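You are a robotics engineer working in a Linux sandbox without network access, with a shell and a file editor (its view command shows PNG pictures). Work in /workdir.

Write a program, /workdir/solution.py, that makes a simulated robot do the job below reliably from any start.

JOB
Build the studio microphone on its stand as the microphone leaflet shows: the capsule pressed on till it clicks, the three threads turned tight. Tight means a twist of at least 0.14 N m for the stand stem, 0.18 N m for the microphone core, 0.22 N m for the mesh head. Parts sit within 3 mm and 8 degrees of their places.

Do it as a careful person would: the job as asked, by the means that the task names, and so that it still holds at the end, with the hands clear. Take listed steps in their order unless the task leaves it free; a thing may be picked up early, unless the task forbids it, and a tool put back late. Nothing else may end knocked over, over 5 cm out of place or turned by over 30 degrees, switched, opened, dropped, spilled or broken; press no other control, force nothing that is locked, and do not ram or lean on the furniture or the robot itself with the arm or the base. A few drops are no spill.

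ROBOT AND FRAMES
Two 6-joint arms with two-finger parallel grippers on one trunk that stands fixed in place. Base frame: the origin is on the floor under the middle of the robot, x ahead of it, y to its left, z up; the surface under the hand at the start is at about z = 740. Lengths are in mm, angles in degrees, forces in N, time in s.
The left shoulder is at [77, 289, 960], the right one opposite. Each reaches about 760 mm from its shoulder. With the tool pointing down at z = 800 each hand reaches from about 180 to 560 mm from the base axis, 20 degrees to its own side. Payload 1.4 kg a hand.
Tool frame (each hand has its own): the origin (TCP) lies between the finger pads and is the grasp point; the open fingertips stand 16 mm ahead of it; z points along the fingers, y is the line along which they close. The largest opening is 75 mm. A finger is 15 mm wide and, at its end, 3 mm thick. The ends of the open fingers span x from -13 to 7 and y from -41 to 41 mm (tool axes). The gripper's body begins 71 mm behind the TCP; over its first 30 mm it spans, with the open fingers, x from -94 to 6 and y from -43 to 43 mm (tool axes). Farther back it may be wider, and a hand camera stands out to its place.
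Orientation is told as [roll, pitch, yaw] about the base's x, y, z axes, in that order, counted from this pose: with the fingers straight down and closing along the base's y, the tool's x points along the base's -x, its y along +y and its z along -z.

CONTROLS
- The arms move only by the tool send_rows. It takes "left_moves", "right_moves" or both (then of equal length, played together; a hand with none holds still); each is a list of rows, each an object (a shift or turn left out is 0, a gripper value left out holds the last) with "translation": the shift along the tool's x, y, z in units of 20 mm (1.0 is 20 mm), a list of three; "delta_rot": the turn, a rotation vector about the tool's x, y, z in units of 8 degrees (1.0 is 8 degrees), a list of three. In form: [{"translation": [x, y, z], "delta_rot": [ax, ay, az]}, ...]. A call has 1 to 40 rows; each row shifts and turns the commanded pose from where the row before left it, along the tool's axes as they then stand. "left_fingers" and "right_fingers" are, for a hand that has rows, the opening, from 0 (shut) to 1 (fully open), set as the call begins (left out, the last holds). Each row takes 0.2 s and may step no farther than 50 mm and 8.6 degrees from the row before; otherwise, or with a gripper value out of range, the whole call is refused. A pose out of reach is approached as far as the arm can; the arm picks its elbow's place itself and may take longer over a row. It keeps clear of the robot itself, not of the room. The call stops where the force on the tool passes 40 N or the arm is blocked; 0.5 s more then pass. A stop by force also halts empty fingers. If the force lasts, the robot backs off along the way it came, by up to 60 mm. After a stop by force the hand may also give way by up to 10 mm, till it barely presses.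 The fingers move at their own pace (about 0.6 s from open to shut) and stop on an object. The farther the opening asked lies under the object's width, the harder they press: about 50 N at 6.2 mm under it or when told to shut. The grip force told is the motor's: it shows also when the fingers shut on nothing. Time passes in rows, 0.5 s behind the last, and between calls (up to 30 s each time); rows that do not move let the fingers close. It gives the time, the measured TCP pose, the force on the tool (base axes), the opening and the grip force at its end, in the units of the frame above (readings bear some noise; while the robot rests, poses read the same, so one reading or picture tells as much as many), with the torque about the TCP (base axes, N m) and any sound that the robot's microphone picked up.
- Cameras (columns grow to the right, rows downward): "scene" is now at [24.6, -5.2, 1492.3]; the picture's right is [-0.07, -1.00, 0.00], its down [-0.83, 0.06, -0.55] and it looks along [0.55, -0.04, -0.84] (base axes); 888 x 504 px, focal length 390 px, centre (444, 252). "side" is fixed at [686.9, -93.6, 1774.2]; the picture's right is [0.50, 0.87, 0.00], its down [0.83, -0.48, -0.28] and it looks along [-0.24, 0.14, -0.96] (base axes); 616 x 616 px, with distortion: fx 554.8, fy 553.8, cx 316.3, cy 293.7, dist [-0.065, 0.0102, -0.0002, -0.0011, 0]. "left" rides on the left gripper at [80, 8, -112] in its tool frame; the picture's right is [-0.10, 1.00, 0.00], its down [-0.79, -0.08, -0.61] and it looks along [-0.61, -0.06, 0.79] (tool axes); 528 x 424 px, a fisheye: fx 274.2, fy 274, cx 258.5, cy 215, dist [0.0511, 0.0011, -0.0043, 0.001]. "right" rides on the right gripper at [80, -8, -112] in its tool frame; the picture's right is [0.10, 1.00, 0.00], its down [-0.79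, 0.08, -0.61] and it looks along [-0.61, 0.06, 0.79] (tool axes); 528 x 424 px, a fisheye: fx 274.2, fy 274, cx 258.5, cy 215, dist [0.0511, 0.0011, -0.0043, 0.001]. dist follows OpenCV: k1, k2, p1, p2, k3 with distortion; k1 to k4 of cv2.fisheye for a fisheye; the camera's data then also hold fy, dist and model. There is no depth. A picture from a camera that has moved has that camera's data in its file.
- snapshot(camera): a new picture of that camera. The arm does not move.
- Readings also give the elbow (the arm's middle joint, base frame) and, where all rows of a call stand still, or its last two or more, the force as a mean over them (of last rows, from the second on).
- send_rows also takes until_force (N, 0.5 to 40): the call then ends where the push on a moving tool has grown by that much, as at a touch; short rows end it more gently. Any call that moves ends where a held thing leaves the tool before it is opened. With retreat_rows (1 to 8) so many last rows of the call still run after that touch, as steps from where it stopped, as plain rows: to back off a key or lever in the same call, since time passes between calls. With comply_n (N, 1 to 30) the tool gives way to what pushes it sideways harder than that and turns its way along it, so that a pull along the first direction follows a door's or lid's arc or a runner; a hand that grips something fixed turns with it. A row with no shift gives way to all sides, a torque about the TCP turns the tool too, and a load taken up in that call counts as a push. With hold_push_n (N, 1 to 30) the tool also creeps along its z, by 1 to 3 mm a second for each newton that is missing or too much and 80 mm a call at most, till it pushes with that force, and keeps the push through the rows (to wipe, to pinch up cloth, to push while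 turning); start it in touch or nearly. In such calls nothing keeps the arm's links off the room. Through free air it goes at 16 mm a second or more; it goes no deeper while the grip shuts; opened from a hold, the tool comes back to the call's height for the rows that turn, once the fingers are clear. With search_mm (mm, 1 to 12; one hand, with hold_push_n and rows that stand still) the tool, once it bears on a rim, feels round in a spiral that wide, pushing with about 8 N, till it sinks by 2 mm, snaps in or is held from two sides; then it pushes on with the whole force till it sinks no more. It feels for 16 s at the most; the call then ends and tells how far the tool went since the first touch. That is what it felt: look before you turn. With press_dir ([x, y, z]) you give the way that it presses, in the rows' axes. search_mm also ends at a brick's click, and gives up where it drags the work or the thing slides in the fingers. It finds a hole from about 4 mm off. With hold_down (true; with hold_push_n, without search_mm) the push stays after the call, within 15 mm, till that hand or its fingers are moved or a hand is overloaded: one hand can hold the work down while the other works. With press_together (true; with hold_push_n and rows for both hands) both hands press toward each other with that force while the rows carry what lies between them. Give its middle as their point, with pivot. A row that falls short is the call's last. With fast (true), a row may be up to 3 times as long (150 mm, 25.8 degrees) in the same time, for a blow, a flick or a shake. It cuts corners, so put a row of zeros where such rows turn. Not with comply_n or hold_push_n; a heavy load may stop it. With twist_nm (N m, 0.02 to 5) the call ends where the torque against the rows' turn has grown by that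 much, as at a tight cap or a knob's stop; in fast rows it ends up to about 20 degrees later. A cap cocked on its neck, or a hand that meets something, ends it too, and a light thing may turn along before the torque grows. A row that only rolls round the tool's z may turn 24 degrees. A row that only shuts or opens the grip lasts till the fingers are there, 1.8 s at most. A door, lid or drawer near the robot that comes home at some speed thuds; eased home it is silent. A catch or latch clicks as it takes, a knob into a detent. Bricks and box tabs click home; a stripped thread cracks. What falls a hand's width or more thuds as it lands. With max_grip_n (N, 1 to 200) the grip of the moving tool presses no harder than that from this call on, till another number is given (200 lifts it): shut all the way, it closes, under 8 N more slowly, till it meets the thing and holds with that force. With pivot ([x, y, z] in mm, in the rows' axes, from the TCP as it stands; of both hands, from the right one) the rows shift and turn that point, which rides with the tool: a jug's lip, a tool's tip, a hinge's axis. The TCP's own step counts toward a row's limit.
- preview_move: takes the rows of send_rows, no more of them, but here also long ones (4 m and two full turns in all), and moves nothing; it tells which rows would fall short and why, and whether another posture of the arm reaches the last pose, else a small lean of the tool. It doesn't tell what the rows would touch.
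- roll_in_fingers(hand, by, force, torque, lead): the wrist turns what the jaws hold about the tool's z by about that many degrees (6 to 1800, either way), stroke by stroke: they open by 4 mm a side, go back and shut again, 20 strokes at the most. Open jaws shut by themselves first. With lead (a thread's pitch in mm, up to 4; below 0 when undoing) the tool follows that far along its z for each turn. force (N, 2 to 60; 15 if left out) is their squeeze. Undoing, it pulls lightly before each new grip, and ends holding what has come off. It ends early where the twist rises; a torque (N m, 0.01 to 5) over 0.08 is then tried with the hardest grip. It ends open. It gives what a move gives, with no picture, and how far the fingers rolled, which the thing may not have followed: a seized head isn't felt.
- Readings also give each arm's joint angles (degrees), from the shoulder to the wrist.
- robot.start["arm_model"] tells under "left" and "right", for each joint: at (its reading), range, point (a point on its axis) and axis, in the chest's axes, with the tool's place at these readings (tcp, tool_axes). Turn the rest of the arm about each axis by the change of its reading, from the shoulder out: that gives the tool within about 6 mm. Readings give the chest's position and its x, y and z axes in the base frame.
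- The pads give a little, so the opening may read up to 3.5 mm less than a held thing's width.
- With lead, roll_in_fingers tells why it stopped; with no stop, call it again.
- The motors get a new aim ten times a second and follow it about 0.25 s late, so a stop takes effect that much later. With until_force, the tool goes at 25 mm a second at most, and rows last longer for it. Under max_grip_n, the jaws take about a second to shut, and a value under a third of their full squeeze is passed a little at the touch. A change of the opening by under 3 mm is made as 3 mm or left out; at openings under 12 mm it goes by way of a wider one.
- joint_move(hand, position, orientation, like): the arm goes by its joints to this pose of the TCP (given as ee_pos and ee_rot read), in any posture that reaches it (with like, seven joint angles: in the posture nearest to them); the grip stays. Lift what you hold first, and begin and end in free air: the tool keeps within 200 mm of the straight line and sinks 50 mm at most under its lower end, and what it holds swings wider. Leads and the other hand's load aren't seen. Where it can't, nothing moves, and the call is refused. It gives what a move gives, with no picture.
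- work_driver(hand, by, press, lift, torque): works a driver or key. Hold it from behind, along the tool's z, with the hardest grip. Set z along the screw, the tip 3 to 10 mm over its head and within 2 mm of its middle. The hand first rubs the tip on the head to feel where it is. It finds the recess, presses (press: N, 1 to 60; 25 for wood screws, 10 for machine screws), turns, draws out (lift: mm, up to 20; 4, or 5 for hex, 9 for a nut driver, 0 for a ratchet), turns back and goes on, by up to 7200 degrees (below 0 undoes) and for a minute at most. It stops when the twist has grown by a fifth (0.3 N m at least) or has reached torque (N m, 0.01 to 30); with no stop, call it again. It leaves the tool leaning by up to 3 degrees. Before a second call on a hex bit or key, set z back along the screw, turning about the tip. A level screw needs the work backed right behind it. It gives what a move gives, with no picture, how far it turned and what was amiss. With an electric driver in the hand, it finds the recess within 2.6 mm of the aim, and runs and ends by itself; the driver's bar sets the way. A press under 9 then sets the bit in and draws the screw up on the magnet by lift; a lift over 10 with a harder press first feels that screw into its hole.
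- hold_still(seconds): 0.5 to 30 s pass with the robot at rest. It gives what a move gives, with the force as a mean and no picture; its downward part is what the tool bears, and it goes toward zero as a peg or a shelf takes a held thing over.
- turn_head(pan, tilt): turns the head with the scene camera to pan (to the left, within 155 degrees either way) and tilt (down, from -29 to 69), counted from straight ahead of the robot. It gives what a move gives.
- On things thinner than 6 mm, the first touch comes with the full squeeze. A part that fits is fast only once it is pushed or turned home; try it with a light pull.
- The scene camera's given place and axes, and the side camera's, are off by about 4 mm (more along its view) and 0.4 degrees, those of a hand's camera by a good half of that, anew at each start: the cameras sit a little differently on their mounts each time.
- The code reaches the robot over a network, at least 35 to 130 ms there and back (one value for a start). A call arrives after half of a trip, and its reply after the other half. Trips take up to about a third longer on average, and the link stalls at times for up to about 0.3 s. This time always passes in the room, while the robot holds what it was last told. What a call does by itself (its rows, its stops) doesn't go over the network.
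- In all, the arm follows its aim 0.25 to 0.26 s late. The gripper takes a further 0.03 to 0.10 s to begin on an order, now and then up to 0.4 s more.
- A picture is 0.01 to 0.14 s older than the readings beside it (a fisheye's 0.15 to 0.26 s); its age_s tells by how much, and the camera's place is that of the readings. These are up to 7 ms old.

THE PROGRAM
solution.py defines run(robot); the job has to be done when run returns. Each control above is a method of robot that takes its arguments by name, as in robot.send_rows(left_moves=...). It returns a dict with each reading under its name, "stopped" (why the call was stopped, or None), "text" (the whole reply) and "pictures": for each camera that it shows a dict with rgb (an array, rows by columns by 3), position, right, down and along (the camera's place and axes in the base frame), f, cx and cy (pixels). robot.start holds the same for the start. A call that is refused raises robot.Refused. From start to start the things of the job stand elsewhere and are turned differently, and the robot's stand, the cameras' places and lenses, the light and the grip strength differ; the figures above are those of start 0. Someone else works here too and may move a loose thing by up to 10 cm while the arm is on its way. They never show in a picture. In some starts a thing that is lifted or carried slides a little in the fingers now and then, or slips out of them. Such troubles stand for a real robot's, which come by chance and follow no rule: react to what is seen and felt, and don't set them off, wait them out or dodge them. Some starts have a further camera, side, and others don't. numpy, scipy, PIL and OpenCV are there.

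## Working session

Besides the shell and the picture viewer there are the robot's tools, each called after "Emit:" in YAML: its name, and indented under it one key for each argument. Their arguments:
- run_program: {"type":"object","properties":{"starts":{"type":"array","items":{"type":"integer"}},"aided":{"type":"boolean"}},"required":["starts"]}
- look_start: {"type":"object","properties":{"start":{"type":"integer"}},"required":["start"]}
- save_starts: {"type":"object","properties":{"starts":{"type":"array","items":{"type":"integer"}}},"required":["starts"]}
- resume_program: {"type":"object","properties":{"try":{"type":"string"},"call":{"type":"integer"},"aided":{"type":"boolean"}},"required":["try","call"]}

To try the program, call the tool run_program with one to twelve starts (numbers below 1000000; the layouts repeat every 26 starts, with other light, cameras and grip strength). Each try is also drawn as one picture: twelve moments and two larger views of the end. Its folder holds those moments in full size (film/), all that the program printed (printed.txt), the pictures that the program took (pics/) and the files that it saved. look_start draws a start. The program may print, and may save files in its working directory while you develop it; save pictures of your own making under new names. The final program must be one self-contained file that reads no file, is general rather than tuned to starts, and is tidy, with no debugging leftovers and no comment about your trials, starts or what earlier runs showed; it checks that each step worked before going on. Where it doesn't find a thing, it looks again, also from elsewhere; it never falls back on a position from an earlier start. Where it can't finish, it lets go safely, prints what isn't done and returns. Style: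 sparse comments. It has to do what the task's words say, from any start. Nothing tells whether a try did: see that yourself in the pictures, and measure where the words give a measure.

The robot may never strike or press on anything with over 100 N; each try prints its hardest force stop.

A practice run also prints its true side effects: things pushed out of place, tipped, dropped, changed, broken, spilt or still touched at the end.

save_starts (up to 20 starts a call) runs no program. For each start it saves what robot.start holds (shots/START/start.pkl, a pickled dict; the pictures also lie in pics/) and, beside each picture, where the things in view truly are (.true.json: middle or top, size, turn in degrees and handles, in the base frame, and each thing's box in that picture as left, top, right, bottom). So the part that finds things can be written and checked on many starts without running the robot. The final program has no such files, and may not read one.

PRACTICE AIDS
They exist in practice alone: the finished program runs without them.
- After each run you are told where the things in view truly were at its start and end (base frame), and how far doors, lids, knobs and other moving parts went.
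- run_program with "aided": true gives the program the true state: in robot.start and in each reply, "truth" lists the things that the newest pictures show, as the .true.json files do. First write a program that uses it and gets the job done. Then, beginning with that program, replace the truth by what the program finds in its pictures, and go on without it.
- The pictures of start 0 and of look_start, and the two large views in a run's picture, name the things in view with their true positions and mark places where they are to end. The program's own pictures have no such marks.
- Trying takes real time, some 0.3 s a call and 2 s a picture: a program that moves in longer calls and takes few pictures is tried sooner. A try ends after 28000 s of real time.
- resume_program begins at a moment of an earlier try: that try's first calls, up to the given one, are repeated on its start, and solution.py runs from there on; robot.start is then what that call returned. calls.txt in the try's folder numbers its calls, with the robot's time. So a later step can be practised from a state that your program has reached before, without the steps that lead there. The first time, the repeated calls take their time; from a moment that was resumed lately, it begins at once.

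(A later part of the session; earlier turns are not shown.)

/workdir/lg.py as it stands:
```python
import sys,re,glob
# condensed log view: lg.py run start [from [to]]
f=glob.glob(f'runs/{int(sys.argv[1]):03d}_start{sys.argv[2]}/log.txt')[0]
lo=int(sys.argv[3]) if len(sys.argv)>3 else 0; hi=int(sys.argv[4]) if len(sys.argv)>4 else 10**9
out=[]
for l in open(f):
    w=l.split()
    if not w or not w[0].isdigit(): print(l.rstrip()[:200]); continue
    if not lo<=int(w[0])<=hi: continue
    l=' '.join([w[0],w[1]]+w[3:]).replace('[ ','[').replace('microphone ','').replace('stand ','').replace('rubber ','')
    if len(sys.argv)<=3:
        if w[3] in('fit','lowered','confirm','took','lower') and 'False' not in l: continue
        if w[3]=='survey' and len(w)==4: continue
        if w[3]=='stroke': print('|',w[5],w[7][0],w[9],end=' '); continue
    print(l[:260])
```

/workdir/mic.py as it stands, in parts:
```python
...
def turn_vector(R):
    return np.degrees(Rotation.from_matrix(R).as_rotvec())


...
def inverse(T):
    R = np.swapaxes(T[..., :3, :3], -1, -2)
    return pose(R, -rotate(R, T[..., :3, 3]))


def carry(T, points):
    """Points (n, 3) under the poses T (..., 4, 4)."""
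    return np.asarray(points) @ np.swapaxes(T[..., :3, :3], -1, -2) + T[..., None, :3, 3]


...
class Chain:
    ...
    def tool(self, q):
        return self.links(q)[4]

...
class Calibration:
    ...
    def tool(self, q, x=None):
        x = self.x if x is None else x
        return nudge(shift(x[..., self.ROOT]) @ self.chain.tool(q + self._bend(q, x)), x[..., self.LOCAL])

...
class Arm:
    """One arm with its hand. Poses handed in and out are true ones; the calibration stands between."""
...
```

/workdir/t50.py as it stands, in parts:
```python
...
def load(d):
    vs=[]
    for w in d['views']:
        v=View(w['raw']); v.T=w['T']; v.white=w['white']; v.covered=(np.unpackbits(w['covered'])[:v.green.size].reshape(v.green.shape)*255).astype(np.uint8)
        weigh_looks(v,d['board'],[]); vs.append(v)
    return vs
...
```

```bash
cd /workdir; python3 lg.py 43 10 460 480 | cut -c1-200; sed -n 468,478p runs/043_start10/calls.txt; python3 lg.py 43 19 588 660 | cut -c1-170 | grep -v "lower from"; python3 lg.py 43 4 688 730 | cut -c1-190
```

```text
471 1082 !! snap None
475 1088 !! None stopped in row 4 (right hand): the force on the tool passed its limit at 40 N (the readings are from after the stop); the commanded pose is now the measured one
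475 1088 TROUBLE the left hand was stopped: stopped in row 4 (right hand): the force on the tool passed its limit at 40 N (the readings are from after the stop); the commanded pose is now the measured
475 1088 PRINT Trouble with the capsule: the left hand was stopped: stopped in row 4 (right hand): the force on the tool passed its limit at 40 N (the readings are from after the stop); the commanded 
475 1088 withdraw
480 1100 LEAD at park right [-3. -1.7 -10.6 18.2 -6.5 2.8]
468 1069.2 s send_rows
469 1071.4 s send_rows
470 1076.6 s send_rows
471 1081.8 s send_rows
472 1083.1 s send_rows
473 1084.3 s send_rows
474 1086.7 s send_rows
475 1088.4 s send_rows
476 1090.6 s send_rows
477 1093.8 s send_rows
478 1095.7 s send_rows
589 1304 confirm mesh head True err [0.4 0.6 -0.2] 1deg TRUE [693. -56. 775.] y80 t0
593 1316 took mesh head w 44.5 lean 55.0 [25.5 0. 25.7] F 24.2
598 1327 fit mesh head prior [-2.7 -0.7 38.9] tilt [1.1 0.8] -> [-3.9 -1.4 40. ] tilt [0.8 0. ] e 0.76 c 0.74 anch [-0.3 0.1 -0.5] [1. 0.3 -0.4] TRUE [-3. 0. 39.5] y55 t1
604 1340 fit mesh head prior [0.2 0.7 12.6] tilt [0. -0.] -> [1.6 1.6 11.9] tilt [-0.4 0.6] e 0.70 c 0.68 anch [-0.3 0.5 0. ] [0.4 0.1 0.2] TRUE [2. 2. 11.5] y55 t1
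608 1348 fit mesh head prior [-0.2 -1.7 11.7] tilt [0. 0.] -> [-0.2 -1.4 11.6] tilt [-0.1 0.3] e 0.69 c 0.71 anch [0.3 -0.3 0.4] [0.4 0.1 0.2] TRUE [0. -1. 11.5] y54 t1
609 1356 felt mesh head 1 [0.2 -0.9 -2.6] w 44.3
609 1356 lowered [0.3 -0.9 4.9] tilt [0.3 0.2] effort [-0.8 -0.1 -0.7 0. -0.1 -0. ]
611 1356 fit mesh head prior [-0.1 0.1 5.5] tilt [0.2 0.2] -> [-2.2 -0.9 5.5] tilt [1.4 1.7] e 0.76 c 0.69 anch [-0.2 0.6 0.4] [0.4 0.1 0. ] TRUE [0. 0. 5.5] y55 t0
614 1360 fit mesh head prior [-2. -0.3 12.2] tilt [1.7 2. ] -> [-1.5 -0.7 12.2] tilt [1.3 0.9] e 0.71 c 0.83 anch [0.1 0. 0.2] [0.4 0.1 0. ] TRUE [1. 0. 11.5] y55 t0
619 1370 fit mesh head prior [0.4 1.2 11.4] tilt [-0. -0.1] -> [1.2 1.3 11. ] tilt [0.9 0.6] e 0.64 c 0.80 anch [-0.4 0.9 0.4] [0.4 0.1 -0.2] TRUE [4. 2. 10.5] y55 t2
626 1403 felt mesh head 4 [-0. 1.9 1.2] w 44.3
630 1414 lowered [-0.8 1.3 7.6] tilt [0. -0.3] effort [0.7 0.2 -5. -0. -0. -0. ]
632 1414 fit mesh head prior [0.4 1.4 9.9] tilt [-0.4 -0.3] -> [-0.1 0.8 10.1] tilt [-0.9 -0.4] e 0.76 c 0.71 anch [0.1 0.1 0.6] [-0.6 -0.2 0. ] TRUE [3. 2. 9.5] y56 t3
635 1418 fit mesh head prior [-1.2 0.7 11.3] tilt [-0.6 -0. ] -> [-0.8 0.6 11.3] tilt [-0.7 -0. ] e 0.71 c 0.70 anch [-0.5 0.4 -1. ] [0.2 0.1 -0.2] TRUE [2. 1. 10.5] y56 
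636 1425 felt mesh head 1 [-2. -1.2 -2.8] w 44.5
636 1425 lowered [-1.9 -0.9 4.7] tilt [0.3 0.6] effort [0. 0.2 -1. 0.1 0. -0. ]
638 1425 fit mesh head prior [-1.6 -0.5 5.3] tilt [0.2 0.5] -> [-2.3 -1.5 5.4] tilt [1.4 1.3] e 0.74 c 0.81 anch [0.3 -0.3 0.6] [0. 0. 0.] TRUE [0. 0. 5.5] y56 t0
641 1429 fit mesh head prior [-3.1 -1.2 8.9] tilt [2. 1.7] -> [-2.1 -1.3 8.5] tilt [1.7 1.9] e 0.66 c 0.69 anch [0.2 0.1 0.8] [0.2 0.1 0. ] TRUE [1. 0. 7.5] y56 t1
646 1440 fit mesh head prior [-2.4 1.4 10.8] tilt [0.1 0.1] -> [-1.4 1.1 10.8] tilt [-0.3 -0.7] e 0.70 c 0.70 anch [-0.2 0.6 0.4] [-0. 0. -0.2] TRUE [1. 2. 10.5] y56 t3
651 1451 fit mesh head prior [0.7 -0.8 12. ] tilt [-0.2 0. ] -> [0.1 -1.7 12.3] tilt [-0.8 -0. ] e 0.73 c 0.68 anch [0.2 -0.3 0.2] [-0.2 -0.1 0. ] TRUE [3. 0. 11.5] y56 t
655 1468 felt mesh head 1 [-1.8 -2.6 -2.9] w 44.5
655 1468 lowered [-1.7 -2.5 4.6] tilt [0.3 0.4] effort [-0.3 0.3 -0.9 -0. 0. -0.1]
657 1468 fit mesh head prior [-2.2 -0.8 5.7] tilt [0.1 0.4] -> [-2.4 -1.8 5.5] tilt [1.6 1.3] e 0.76 c 0.80 anch [-0.4 0.9 0.6] [-0.2 -0.1 0. ] TRUE [0. 0. 5.5] y56 t0
658 1471 TROUBLE the mesh head doesn't enter < put_on fit build run
658 1471 PRINT Trouble with the mesh head: the mesh head doesn't enter.
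658 1471 withdraw
690 1494 fit pop shield prior [-4.4 3.6 32.9] tilt [0.3 0.9] -> [-3.1 3.8 34.7] tilt [1.2 0.9] e 0.87 c 0.61 anch [-0.5 -0.8 -0.9] [0.6 -0.2 0.4] TRUE [-2. 4. 33.5] y-89 t2
696 1507 fit pop shield prior [-0.9 -1.3 19.6] tilt [-0. 0.2] -> [1.3 -0.7 20.6] tilt [-0.3 0.4] e 0.83 c 0.61 anch [0.5 -1. 0.9] [0.6 -0.2 0.4] TRUE [3. -1. 17.5] y-90 t0
702 1519 fit pop shield prior [-2.4 1.5 20. ] tilt [0.2 0. ] -> [-2.2 1.7 20. ] tilt [0.3 -0. ] e 0.79 c 0.57 anch [0.4 -0.2 0.9] [1. -0.1 0.2] TRUE [-1. 2. 16.5] y-90 t1
703 1526 felt pop shield 1 [-2.3 1.8 -4.2] w 13.2
703 1526 lower from [-1.8 1.8 11.8] tilt [0.3 -0. ]
710 1541 lowered [-1.2 0.6 1.6] tilt [-0.2 0.2] effort [1.7 0.3 -5.7 0. -0. 0.1]
712 1541 fit pop shield prior [-0.1 1. 3.1] tilt [-0.4 0.4] -> [-1.7 0.6 3.9] tilt [-0.8 0.2] e 0.98 c 0.44 anch [-0. -0.8 -0.2] [-0.4 -0.2 0.4] TRUE [0. 2. 0.5] y-91 t0
718 1551 fit pop shield prior [0. 0. 0.] tilt [0. 0.] -> [-0.6 0.6 5.1] tilt [-0.3 -0.2] e 0.95 c 0.52 anch [-0.3 -0. -0.5] [0.8 -0.2 0.3] TRUE [0. 1. 0.5] y-91 t0
718 1551 reach left pop shield lean 60 [70.4 0. 50.3] 14
720 1561 LEAD at park right [-0.2 0.4 -1.1 0.5 0.3 0.2]
728 1581 took pop shield w 13.2 lean 60.1 [71.4 -0. 50.2] F 30.2
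728 1581 lower from [-0. 0.3 5.1] tilt [0. -0.]
```

```bash
cd /workdir; python3 -c "
from dev import *
st=pickle.load(open('shots/10/start.pkl','rb')); a=Arm(type('R',(),{'start':st}),'right'); ch=a.chain
l=np.array([-3,-1.7,-10.6,18.2,-6.5,2.8]); E=ch.tool(a.home-l)@inverse(ch.tool(a.home))
print(turn_vector(E[:3,:3]))
for p in ([530,-120,920],[530,-120,970],[450,-150,1100],[280,-450,1000]): print(p,carry(E,[p])[0]-p)
"; python3 lg.py 43 10 440 470 | cut -c1-200; ls runs/043_start10/film runs/043_start10/pics | tr '\n' ' ' | cut -c1-1500
```

```text
[ 3.2 -8.2  0.5]
[530, -120, 920] [48.  22.3 -4.6]
[530, -120, 970] [40.9 19.5 -5.2]
[450, -150, 1100] [ 23.7  11.9 -19.7]
[280, -450, 1000] [ 43.6  17.  -59. ]
443 1007 fit capsule prior [-0.1 -3.4 24.5] tilt [-0.2 0.3] -> [-0. -3.5 26.5] tilt [2.1 1.2] e 1.06 c -1.08 anch [-0.7 0.5 -0.4] [-0. 0.2 -0.4] TRUE [-1. -3. 26.1] y28 t0
448 1017 fit capsule prior [0.2 0.5 12.6] tilt [-0.2 0. ] -> [0. 0.6 12.3] tilt [-0. 0.2] e 0.85 c -1.12 anch [-0.7 1.2 0. ] [-0.5 -0.3 0.4] TRUE [0. 1. 11.2] y28 t3
452 1034 felt capsule 1 [-1.3 -1.1 -6. ] w 23.9
452 1034 lower from [-1.2 -1.1 2.5] tilt [0.6 -0.1]
454 1037 lowered [-0.8 -0.4 1.7] tilt [-0.1 -0.1] effort [0.3 0.1 -1.9 -0. 0. -0. ]
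456 1037 fit capsule prior [-0.8 -0.4 3.2] tilt [-0.3 -0.1] -> [0.1 0.5 2.6] tilt [-0.3 -0.1] e 0.77 c -1.29 anch [-0.3 0.8 0.2] [-0.1 0.3 -0.7] TRUE [-1. 0. 2.2] y28 t3
459 1045 reach right capsule lean 20 [7.2 0. 22.3] 25.0
runs/043_start10/film: 00_0s.png 01_65s.png 02_117s.png 03_187s.png 04_296s.png 05_444s.png 06_608s.png 07_770s.png 08_933s.png 09_1127s.png 10_1387s.png 11_1607s.png  runs/043_start10/pics: 000_left.json 000_left.png 000_right.json 000_right.png 000_scene.json 000_scene.png 000_side.json 000_side.png 004_scene.json 004_scene.png 005_scene.json 005_scene.png 008_left.json 008_left.png 010_left.json 010_left.png 015_right.json 015_right.png 018_right.json 018_right.png 023_left.json 023_left.png 027_left.json 027_left.png 040_left.json 040_left.png 050_left.json 050_left.png 053_left.json 053_left.png 065_left.json 065_left.png 066_right.json 066_right.png 073_left.json 073_left.png 074_right.json 074_right.png 081_left.json 081_left.png 082_right.json 082_right.png 092_right.json 092_right.png 189_right.json 189_right.png 190_left.json 190_left.png 196_scene.json 196_scene.png 198_left.json 198_left.png 204_right.json 204_right.png 213_right.json 213_right.png 214_left.json 214_left.png 218_right.json 218_right.png 219_left.json 219_left.png 228_right.json 228_right.png 229_left.json 229_left.png 235_right.json 235_right.png 236_left.json 236_left.png 241_scene.json 241_scene.png 243_right.json 243_right.png 245_right.json 245_right.png 255_right.json 255_right.png 256_left.json 256_left.png 262_right.json 262_right.png 263_left.json 263_left.png 268_right.json 268_right.png 269_left.json 269_left.png 276_right.json 276_right.png 277_left.json 277_left.png 284_right.json 284_
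```

```bash
cd /workdir; ls; wc -l src/*.py
```

```text
__pycache__
build.py
collect.py
colours.pkl
cols.npy
data.py
det_close.pkl
det_head.pkl
dev.py
devrun.py
devsol.py
ed.py
exp.py
exp2.py
fake.py
fing.npy
fits.pkl
gt.pkl
kin.py
lg.py
mic.py
mont.py
old
ov.py
pic.py
pics
runs
shots
solution.py
src
start0
t1.py
t10.py
t11.py
t12.py
t13.py
t14.py
t15.py
t16.py
t17.py
t18.py
t2.py
t20.py
t21.py
t22.py
t23.py
t24.py
t25.py
t26.py
t27.py
t28.py
t3.py
t30.py
t31.py
t32.py
t33.py
t34.py
t35.py
t36.py
t37.py
t38.out
t38.py
t4.py
t40.py
t41.py
t42.py
t43.py
t44.py
t45.py
t46.py
t47.py
t48.py
t49.py
t5.py
t50.py
t6.py
t7.py
t8.py
t9.py
vis0.py
x_stem.py
xs.py
   215 src/10_geometry.py
   240 src/20_camera.py
   185 src/30_parts.py
    73 src/35_room.py
   395 src/37_sight.py
   358 src/40_arm.py
   167 src/50_grasp.py
   204 src/60_bench.py
   327 src/70_steps.py
  2164 total
```

```bash
cd /workdir; cat src/70_steps.py
```

```text
# ---------------------------------------------------------------- assembly

# The twist (N m, as reckoned from the wrist's give) at which a thread is tight with some to spare.
TIGHT = 0.38
# How far a thread is sure to run freely, and the finest step in turning it.
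THREAD, NOTCH = 1050, 2.5
# Where to aim, off the seen axis, on each try to enter a part.
AIMS = np.vstack([np.zeros(3), heading(np.arange(0, 360, 120.0))])
# The way in which a part feels for its entry, and how hard it presses (N) along it.
SPIRAL = np.r_[1, 2.5, np.linspace(4, 0, 22)][:, None] * heading(100.0 * np.arange(24))
SPIRAL[:, 2] = np.interp(np.arange(24), [0, 4], [3, -1.5])
TOUCH = np.interp(np.arange(24), [2, 6], [0, 1]) * (1 + 0.7 * (-1) ** np.arange(1, 25))


def combinations(*values):
    return np.c_[tuple(grid(*values))].astype(float)


# How a part may have slid between the pads, and how it may have stuck on the stand.
SLIPS = combinations(np.arange(-12, 13, 1.5), [0], np.arange(-12, 13, 1.5), [0], np.arange(-24, 25, 4), [0])
TILTS = np.arange(-16, 17, 4)


class Assembly(Bench):
    """The steps of the leaflet."""

    def seat_costs(self, part, grips, height, rise):
        """For each arm, grip and spin, how awkward it is to hold the part at this height over its seat."""
        layout, T = self.layout, self.layout.seat(part, height)
        below = [solid for other in layout.stack() if other is not part for solid in other.solids()]
        costs = np.vstack([reach_costs(arm, part.spins, [T], grips, self.solids(part), layout.board, rise) for arm in self.arms])
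        return costs + np.array([[0 if shuts_freely(part, T, grip, below) else np.inf] for grip in grips])

    def entry_costs(self, part, grips):
        unseen = np.array([[3 * (not -5 < grip.lean < 65 and part is not self.layout.shield)] for grip in grips])
        return self.seat_costs(part, grips, part.play, part.over + 10 - part.play) + unseen

    def offset(self, part, T):
        """How far the part at T is off its seat's axis, how high over the seat, and how much it tilts."""
        T = inverse(self.layout.seat(part)) @ T
        return norm(T[:2, 3]), T[2, 3], angle_between(T[:3, 2], Z)

    def attend(self, arm, part, height):
        """Brings the other hand's camera to where it sees the joint from the side."""
        helper, layout = self.other(arm), self.layout
        screens = layout.solids(*layout.stack()) + arm.solids()
        if helper.part is None:
            helper.fingers(70)
        self.face(helper, layout.seat(part, height)[:3, 3], 170, screens, carry(arm.pose, [CAMERA_PLACE])[0], 25)

    def watch(self, hands, part, T):
        """Pictures from these hands, each lined up on the edges where the part at T enters."""
        layout, views = self.layout, [self.look(hand) for hand in hands]
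        below = [other for other in layout.stack() if other is not part]
        for hand, view in zip(hands, views):
            hand.model.displace(anchor(view, below, part.solids(T), layout.seat(part, part.entry)[:3, 3]))
            weigh_looks(view, layout.board, [])
        return views, [solid for other in below for solid in other.solids()]

    def gauge(self, arm):
        """Sees how the held part stands to the stack, and corrects the grip by that."""
        part = arm.part
        views, below = self.watch([arm, self.other(arm)], part, arm.held_pose)
        spread = np.array([2, 1, 2, 0.7, 3, 0.7 * (part is self.layout.shield)])
        side = np.cross(arm.pose[:3, 1], arm.held_pose[:3, 2])
        find = fit_free(views, part, arm.pose @ squared(arm.grip.H, arm.grip).H, side, below, spread, SLIPS)
        if find.edges < 0.35:
            raise Trouble("the %s doesn't show in the hand as it should" % part.name)
        H = inverse(arm.pose) @ find.pose
        arm.grip = squared(H, arm.grip)._replace(H=H)
        return find.pose

    def inspect(self, arm, part):
        """Sees how the part sits on the stand. Gives its height over the seat and its tilt."""
        if norm(arm.pose[:3, 3] - part.middle()) > 200:
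            self.attend(self.other(arm), part, part.height / 2)
        self.attend(arm, part, part.height / 2)
        views, below = self.watch([arm, self.other(arm)], part, part.pose)
        far = combinations([0], [0], np.arange(-1, part.over + 3), TILTS, TILTS, [0])
        find = fit_free(views, part, self.layout.seat(part), X, below, np.array([0.7, 0.7, 3, 2, 2, 0]), far)
        if find.edges < 0.35 or find.colour < -1:
            part.pose, part.fitted = None, False
            raise Trouble("the %s is not on the stand" % part.name)
        part.pose = find.pose
        return self.offset(part, find.pose)[1:]

    def line_up(self, arm, aim):
        """Brings the held part to the pose aim, by sight."""
        for _ in range(4):
            seen = self.gauge(arm)
            T = tool_like(arm.part, aim, arm.grip.H, arm.pose)
            way = arm.model.joints(straight(arm.pose, T))
            if arm.chain.room(way).min() < 0.5 or arm.gap(way, self.obstacles(arm), arm.opening).min() < 0:
                raise Trouble("the %s can't be lined up in this grip" % arm.part.name)
            if norm(seen[:3, 3] - aim[:3, 3]) > 4:
                arm.glide(way)
            arm.settle(T, 0.6, tip=arm.grip.H)
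            if norm(seen[:3, 3] - aim[:3, 3]) < 2.5:
                break

    def holding(self, arm, spots):
        """Joint angles that hold the part upright at these spots over its seat."""
        return arm.model.joints(shift(spots) @ tool_like(arm.part, self.layout.seat(arm.part), arm.grip.H, arm.pose))

    def spot(self, arm):
        return arm.held_pose[:3, 3] - self.layout.seat(arm.part)[:3, 3]

    def feel_in(self, arm, aim):
        """Slides the held part lightly over its entry, in narrowing circles round aim, till it slips in."""
        entry, middle = arm.part.entry, aim
        for _ in range(4):
            q = self.holding(arm, middle + SPIRAL + entry * Z)
            arm.run(q + np.outer(TOUCH, arm.lean(q[-1], -Z)))
            if self.spot(arm)[2] < entry - 1.5:
                break
            middle = middle + np.clip(0.6 * (aim - self.spot(arm)), -1.5, 1.5) * [1, 1, 0]

    def lower(self, arm, force):
        """Lets the held part down till it rests, or bears this force; shakes it where it sticks."""
        part, push, height = arm.part, 0.0, self.spot(arm)[2]
        while height > part.play + 0.5 and push <= force:
            step = 3 if height > part.entry - 6 else 7
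            q = self.holding(arm, max(height - step, part.play - 1.2) * Z)
            q = q + arm.lean(q, -push * Z)
            if push >= 1.5 and height > part.play + 1.5:
                arm.run(q + SHAKE)
            else:
                arm.glide(q[None], 0.3)
            last, height = height, self.spot(arm)[2]
            push = push + 1.5 if last - height < 0.8 else max(0, push - 0.75)

    def leave(self, arm):
        """Lets go of the part on the stand."""
        part = arm.part
        part.pose, part.fitted, part.doubt = self.layout.seat(part, part.play), True, 0
        part.turned, part.clicked = 0, False
        arm.release()
        self.rise(arm, 50)

    def put_on(self, part):
        """Fetches the part and sets it on the stand. Gives the arm, which then hovers over it."""
        layout = self.layout
        arm = self.fetch(part, self.entry_costs(part, grips_of(part)).min(-1))
        spin = part.spins[self.entry_costs(part, [arm.grip])[self.arms.index(arm), 0].argmin()]
        self.hover(arm, tool_for(layout.seat(part, part.over + 8), spin, arm.grip.H), 10)
        self.attend(arm, part, part.entry)
        for aim in AIMS:
            self.line_up(arm, shift(aim) @ layout.seat(part, part.entry + 4))
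            self.feel_in(arm, aim)
            self.lower(arm, 1.5 if part.radius > 2 * part.height else 4.5)
            off, height, tilt = self.offset(part, self.gauge(arm))
            if height < max(part.play + 1.5, part.entry - 4) and off < 2.5:
                self.leave(arm)
                return arm
            arm.line(lifted(arm.pose, part.entry + 8 - height), 0.3)
        raise Trouble("the %s doesn't enter" % part.name)

    def regrips(self, part, height):
        """Upright grips on the part as it sits on the stand, and their costs for each arm and spin."""
        grips = [grip for grip in grips_of(part) if -5 < grip.lean < 65]
        costs = self.seat_costs(part, grips, height, 0) + np.array([[grip.cost] for grip in grips])
        if not np.isfinite(costs.min()):
            raise Trouble("no hand reaches the %s on the stand" % part.name)
        return grips, costs

    def reach(self, arm, part, grip, T):
        """Brings the open fingers round the part on the stand."""
        arm.fingers(grip.width + 2 * MARGIN)
        self.hover(arm, T, 60)
        self.watch([arm], part, part.pose)
        self.descend(arm, T, 60)

    def stroke(self, arm, part, way, pace):
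        """Turns the part along way, pressing lightly, till it is tight; pace at a time where the thread may end.

        Gives the waypoint reached, and whether it is tight.
        """
        at, twist = 0, 0
        while at < len(way) - 1 and twist < TIGHT:
            step = NOTCH if twist > 0.2 else np.clip(THREAD - part.turned, pace, 30)
            last, at = at, min(len(way) - 1, at + int(step / NOTCH))
            part.turned += NOTCH * (at - last)
            arm.run([q + arm.lean(q, -3 * Z) for q in way[at:last:-3][::-1]])
            twist = -arm.effort()[5]
        return at, twist >= TIGHT

    def screw(self, arm, part):
        """Turns the part, grip by grip, till it is tight twice running, and checks that it is down."""
        grips, costs = self.regrips(part, 2)
        spans = strokes(costs)
        costs = 300 / (spans + 1) + np.array([[grip.cost + abs(grip.lean - 10) / 25] for grip in grips])
        hand, index, spin = cheapest(costs)
        arm, grip, angles = self.arms[hand], grips[index], np.arange(5, spans[hand, index, spin] - 4, NOTCH)
        if len(angles) * NOTCH < 30:
            raise Trouble("no hand has room to turn the %s" % part.name)
        tools = tool_for(self.layout.seat(part, 2), part.spins[spin] - angles, grip.H)
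        at, tight, limit = len(tools) // 2, 0, part.turned + 1.5 * THREAD
        self.reach(arm, part, grip, tools[at])
        while tight < 2 and part.turned < limit:
            way = arm.model.joints(tools)
            arm.glide(way[at::-1], 1)
            arm.settle(tools[0], 1.5, 1)
            arm.squeeze(min(45, 1100 / grip.width), grip.width)
            at, stopped = self.stroke(arm, part, way, NOTCH * (2 - tight))
            arm.release()
            tight = stopped * (1 + tight * (at * NOTCH < 45))
        self.rise(arm, 60)
        height, tilt = self.inspect(arm, part)
        if tight < 2 or height > 2.2 or tilt > 5:
            raise Trouble("the %s is not screwed down tight" % part.name)

    def push(self, part):
        """Takes hold of the part on the stand and pushes it down, harder each time, till it clicks. Gives the arm."""
        grips, costs = self.regrips(part, part.play)
        tools = tool_for(self.layout.seat(part, part.play), part.spins, np.array([grip.H for grip in grips])[:, None])
        for hand, index, spin in np.argwhere(np.isfinite(costs)):
            arm = self.arms[hand]
            q = arm.model.joints(tools[index, spin])
            lead = arm.lean(q, -36 * Z)
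            costs[hand, index, spin] += norm(lead) / 10 + max(0, 5 - arm.chain.room(q + lead))
        hand, index, spin = cheapest(costs)
        arm = self.arms[hand]
        self.reach(arm, part, grips[index], tools[index, spin])
        arm.squeeze(45, grips[index].width)
        rest, ramp = arm.q, np.interp(np.arange(1, 24), [0, 10, 13, 21], [0, 1, 1, 0])
        for force in (22, 28, 33):
            with suppress(Trouble):
                arm.run(rest + np.outer(ramp, arm.lean(rest, -force * Z)))
            part.clicked = any(sound in str(arm.reply.get("heard")) for sound in ("snap", "click"))
            if part.clicked or arm.reply["stopped"]:
                break
        arm.release()
        self.rise(arm, 50)
        return arm

    def press(self, arm, part):
        """Presses the part on, and checks that it has clicked or else is plainly down."""
        height, tilt = self.inspect(arm if part.clicked else self.push(part), part)
        if height > (2.5 if part.clicked else 0.6):
            part.clicked = False
            raise Trouble("the %s is not pressed home" % part.name)

    def seat_down(self, arm, part):
        """Sees that a loose-fitting part is down. Where it is cocked, the pads square it and it slides on."""
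        for attempt in range(5):
            height, tilt = self.inspect(arm, part)
            if height < (2 if part.round else 5) and tilt < 5:
                return
            height = max(0, self.offset(part, shift(part.middle() - part.height / 2 * Z))[1])
            grips, costs = self.regrips(part, height)
            lean = bearing(part.pose[:3, 2] @ self.layout.seat(part)[:3, :3]) + 45 * (attempt > 1) * attempt
            costs = costs + 3 * np.cos(np.radians(part.spins - lean)) ** 2
            hand, index, spin = cheapest(costs)
            arm, T = self.arms[hand], self.layout.seat(part, height)
            self.reach(arm, part, grips[index], tool_for(T, part.spins[spin], grips[index].H))
            part.pose, part.fitted = T, False
            arm.take(part, grips[index])
            self.lower(arm, 1.5 * (1 + attempt))
            self.leave(arm)
        raise Trouble("the %s doesn't go down" % part.name)

    def let_go(self, arm):
        """Leaves a held part on the stand if it has entered, and else on the board; then clears the hand."""
        part, layout = arm.part, self.layout
        if part is not None and arm.opening > 1.5:
            arm.grip = arm.grip._replace(width=arm.opening)
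            off, height, _ = self.offset(part, arm.held_pose)
            if off < 8 and height < part.entry - 2:
                return self.leave(arm)
            self.rise(arm, 30)
            return self.put_down(arm, resting_places(part, layout.board, self.solids(), [arm]))
        if arm.shut:
            arm.release()
        self.rise(arm, 50)

    def withdraw(self):
        """Empties both hands and parks them."""
        for arm in self.arms:
            if not arm.parked() or arm.part is not None:
                with suppress(*self.mishaps):
                    self.let_go(arm)
        for arm in self.arms:
            with suppress(*self.mishaps):
                self.park(arm)
        for arm in self.arms:
            self.park(arm)
            arm.go_home()

    def fit(self, part, finish):
        """One step of the leaflet, with several tries."""
        self.tried = []
        for attempt in range(5):
            try:
                if attempt:
                    self.withdraw()
                if not part.fitted and not self.layout.views:
                    self.survey()
                finish(self.arms[0] if part.fitted else self.put_on(part), part)
                part.pose = self.layout.seat(part)
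                return
            except self.mishaps as trouble:
                print("Trouble with the %s: %s." % (part.name, trouble))
        raise Trouble("the %s could not be fitted" % part.name)

    def build(self, done):
        self.begin()
        steps = self.screw, self.seat_down, self.screw, self.seat_down, self.seat_down, self.press, self.screw, self.seat_down
        for part, finish in zip(self.layout.parts, steps):
            self.fit(part, finish)
            done.append(part.name)


def run(robot):
    job, done = Assembly(robot), []
    try:
        job.build(done)
    except job.mishaps as trouble:
        print("Not done: %s. Still to fit: %s." % (trouble, ", ".join(p.name for p in make_parts()[1 + len(done):])))
    else:
        print("The microphone is built.")
    if job.layout is not None:
        try:
            job.withdraw()
        except job.mishaps as trouble:
            print("The hands are not parked: %s." % trouble)
```

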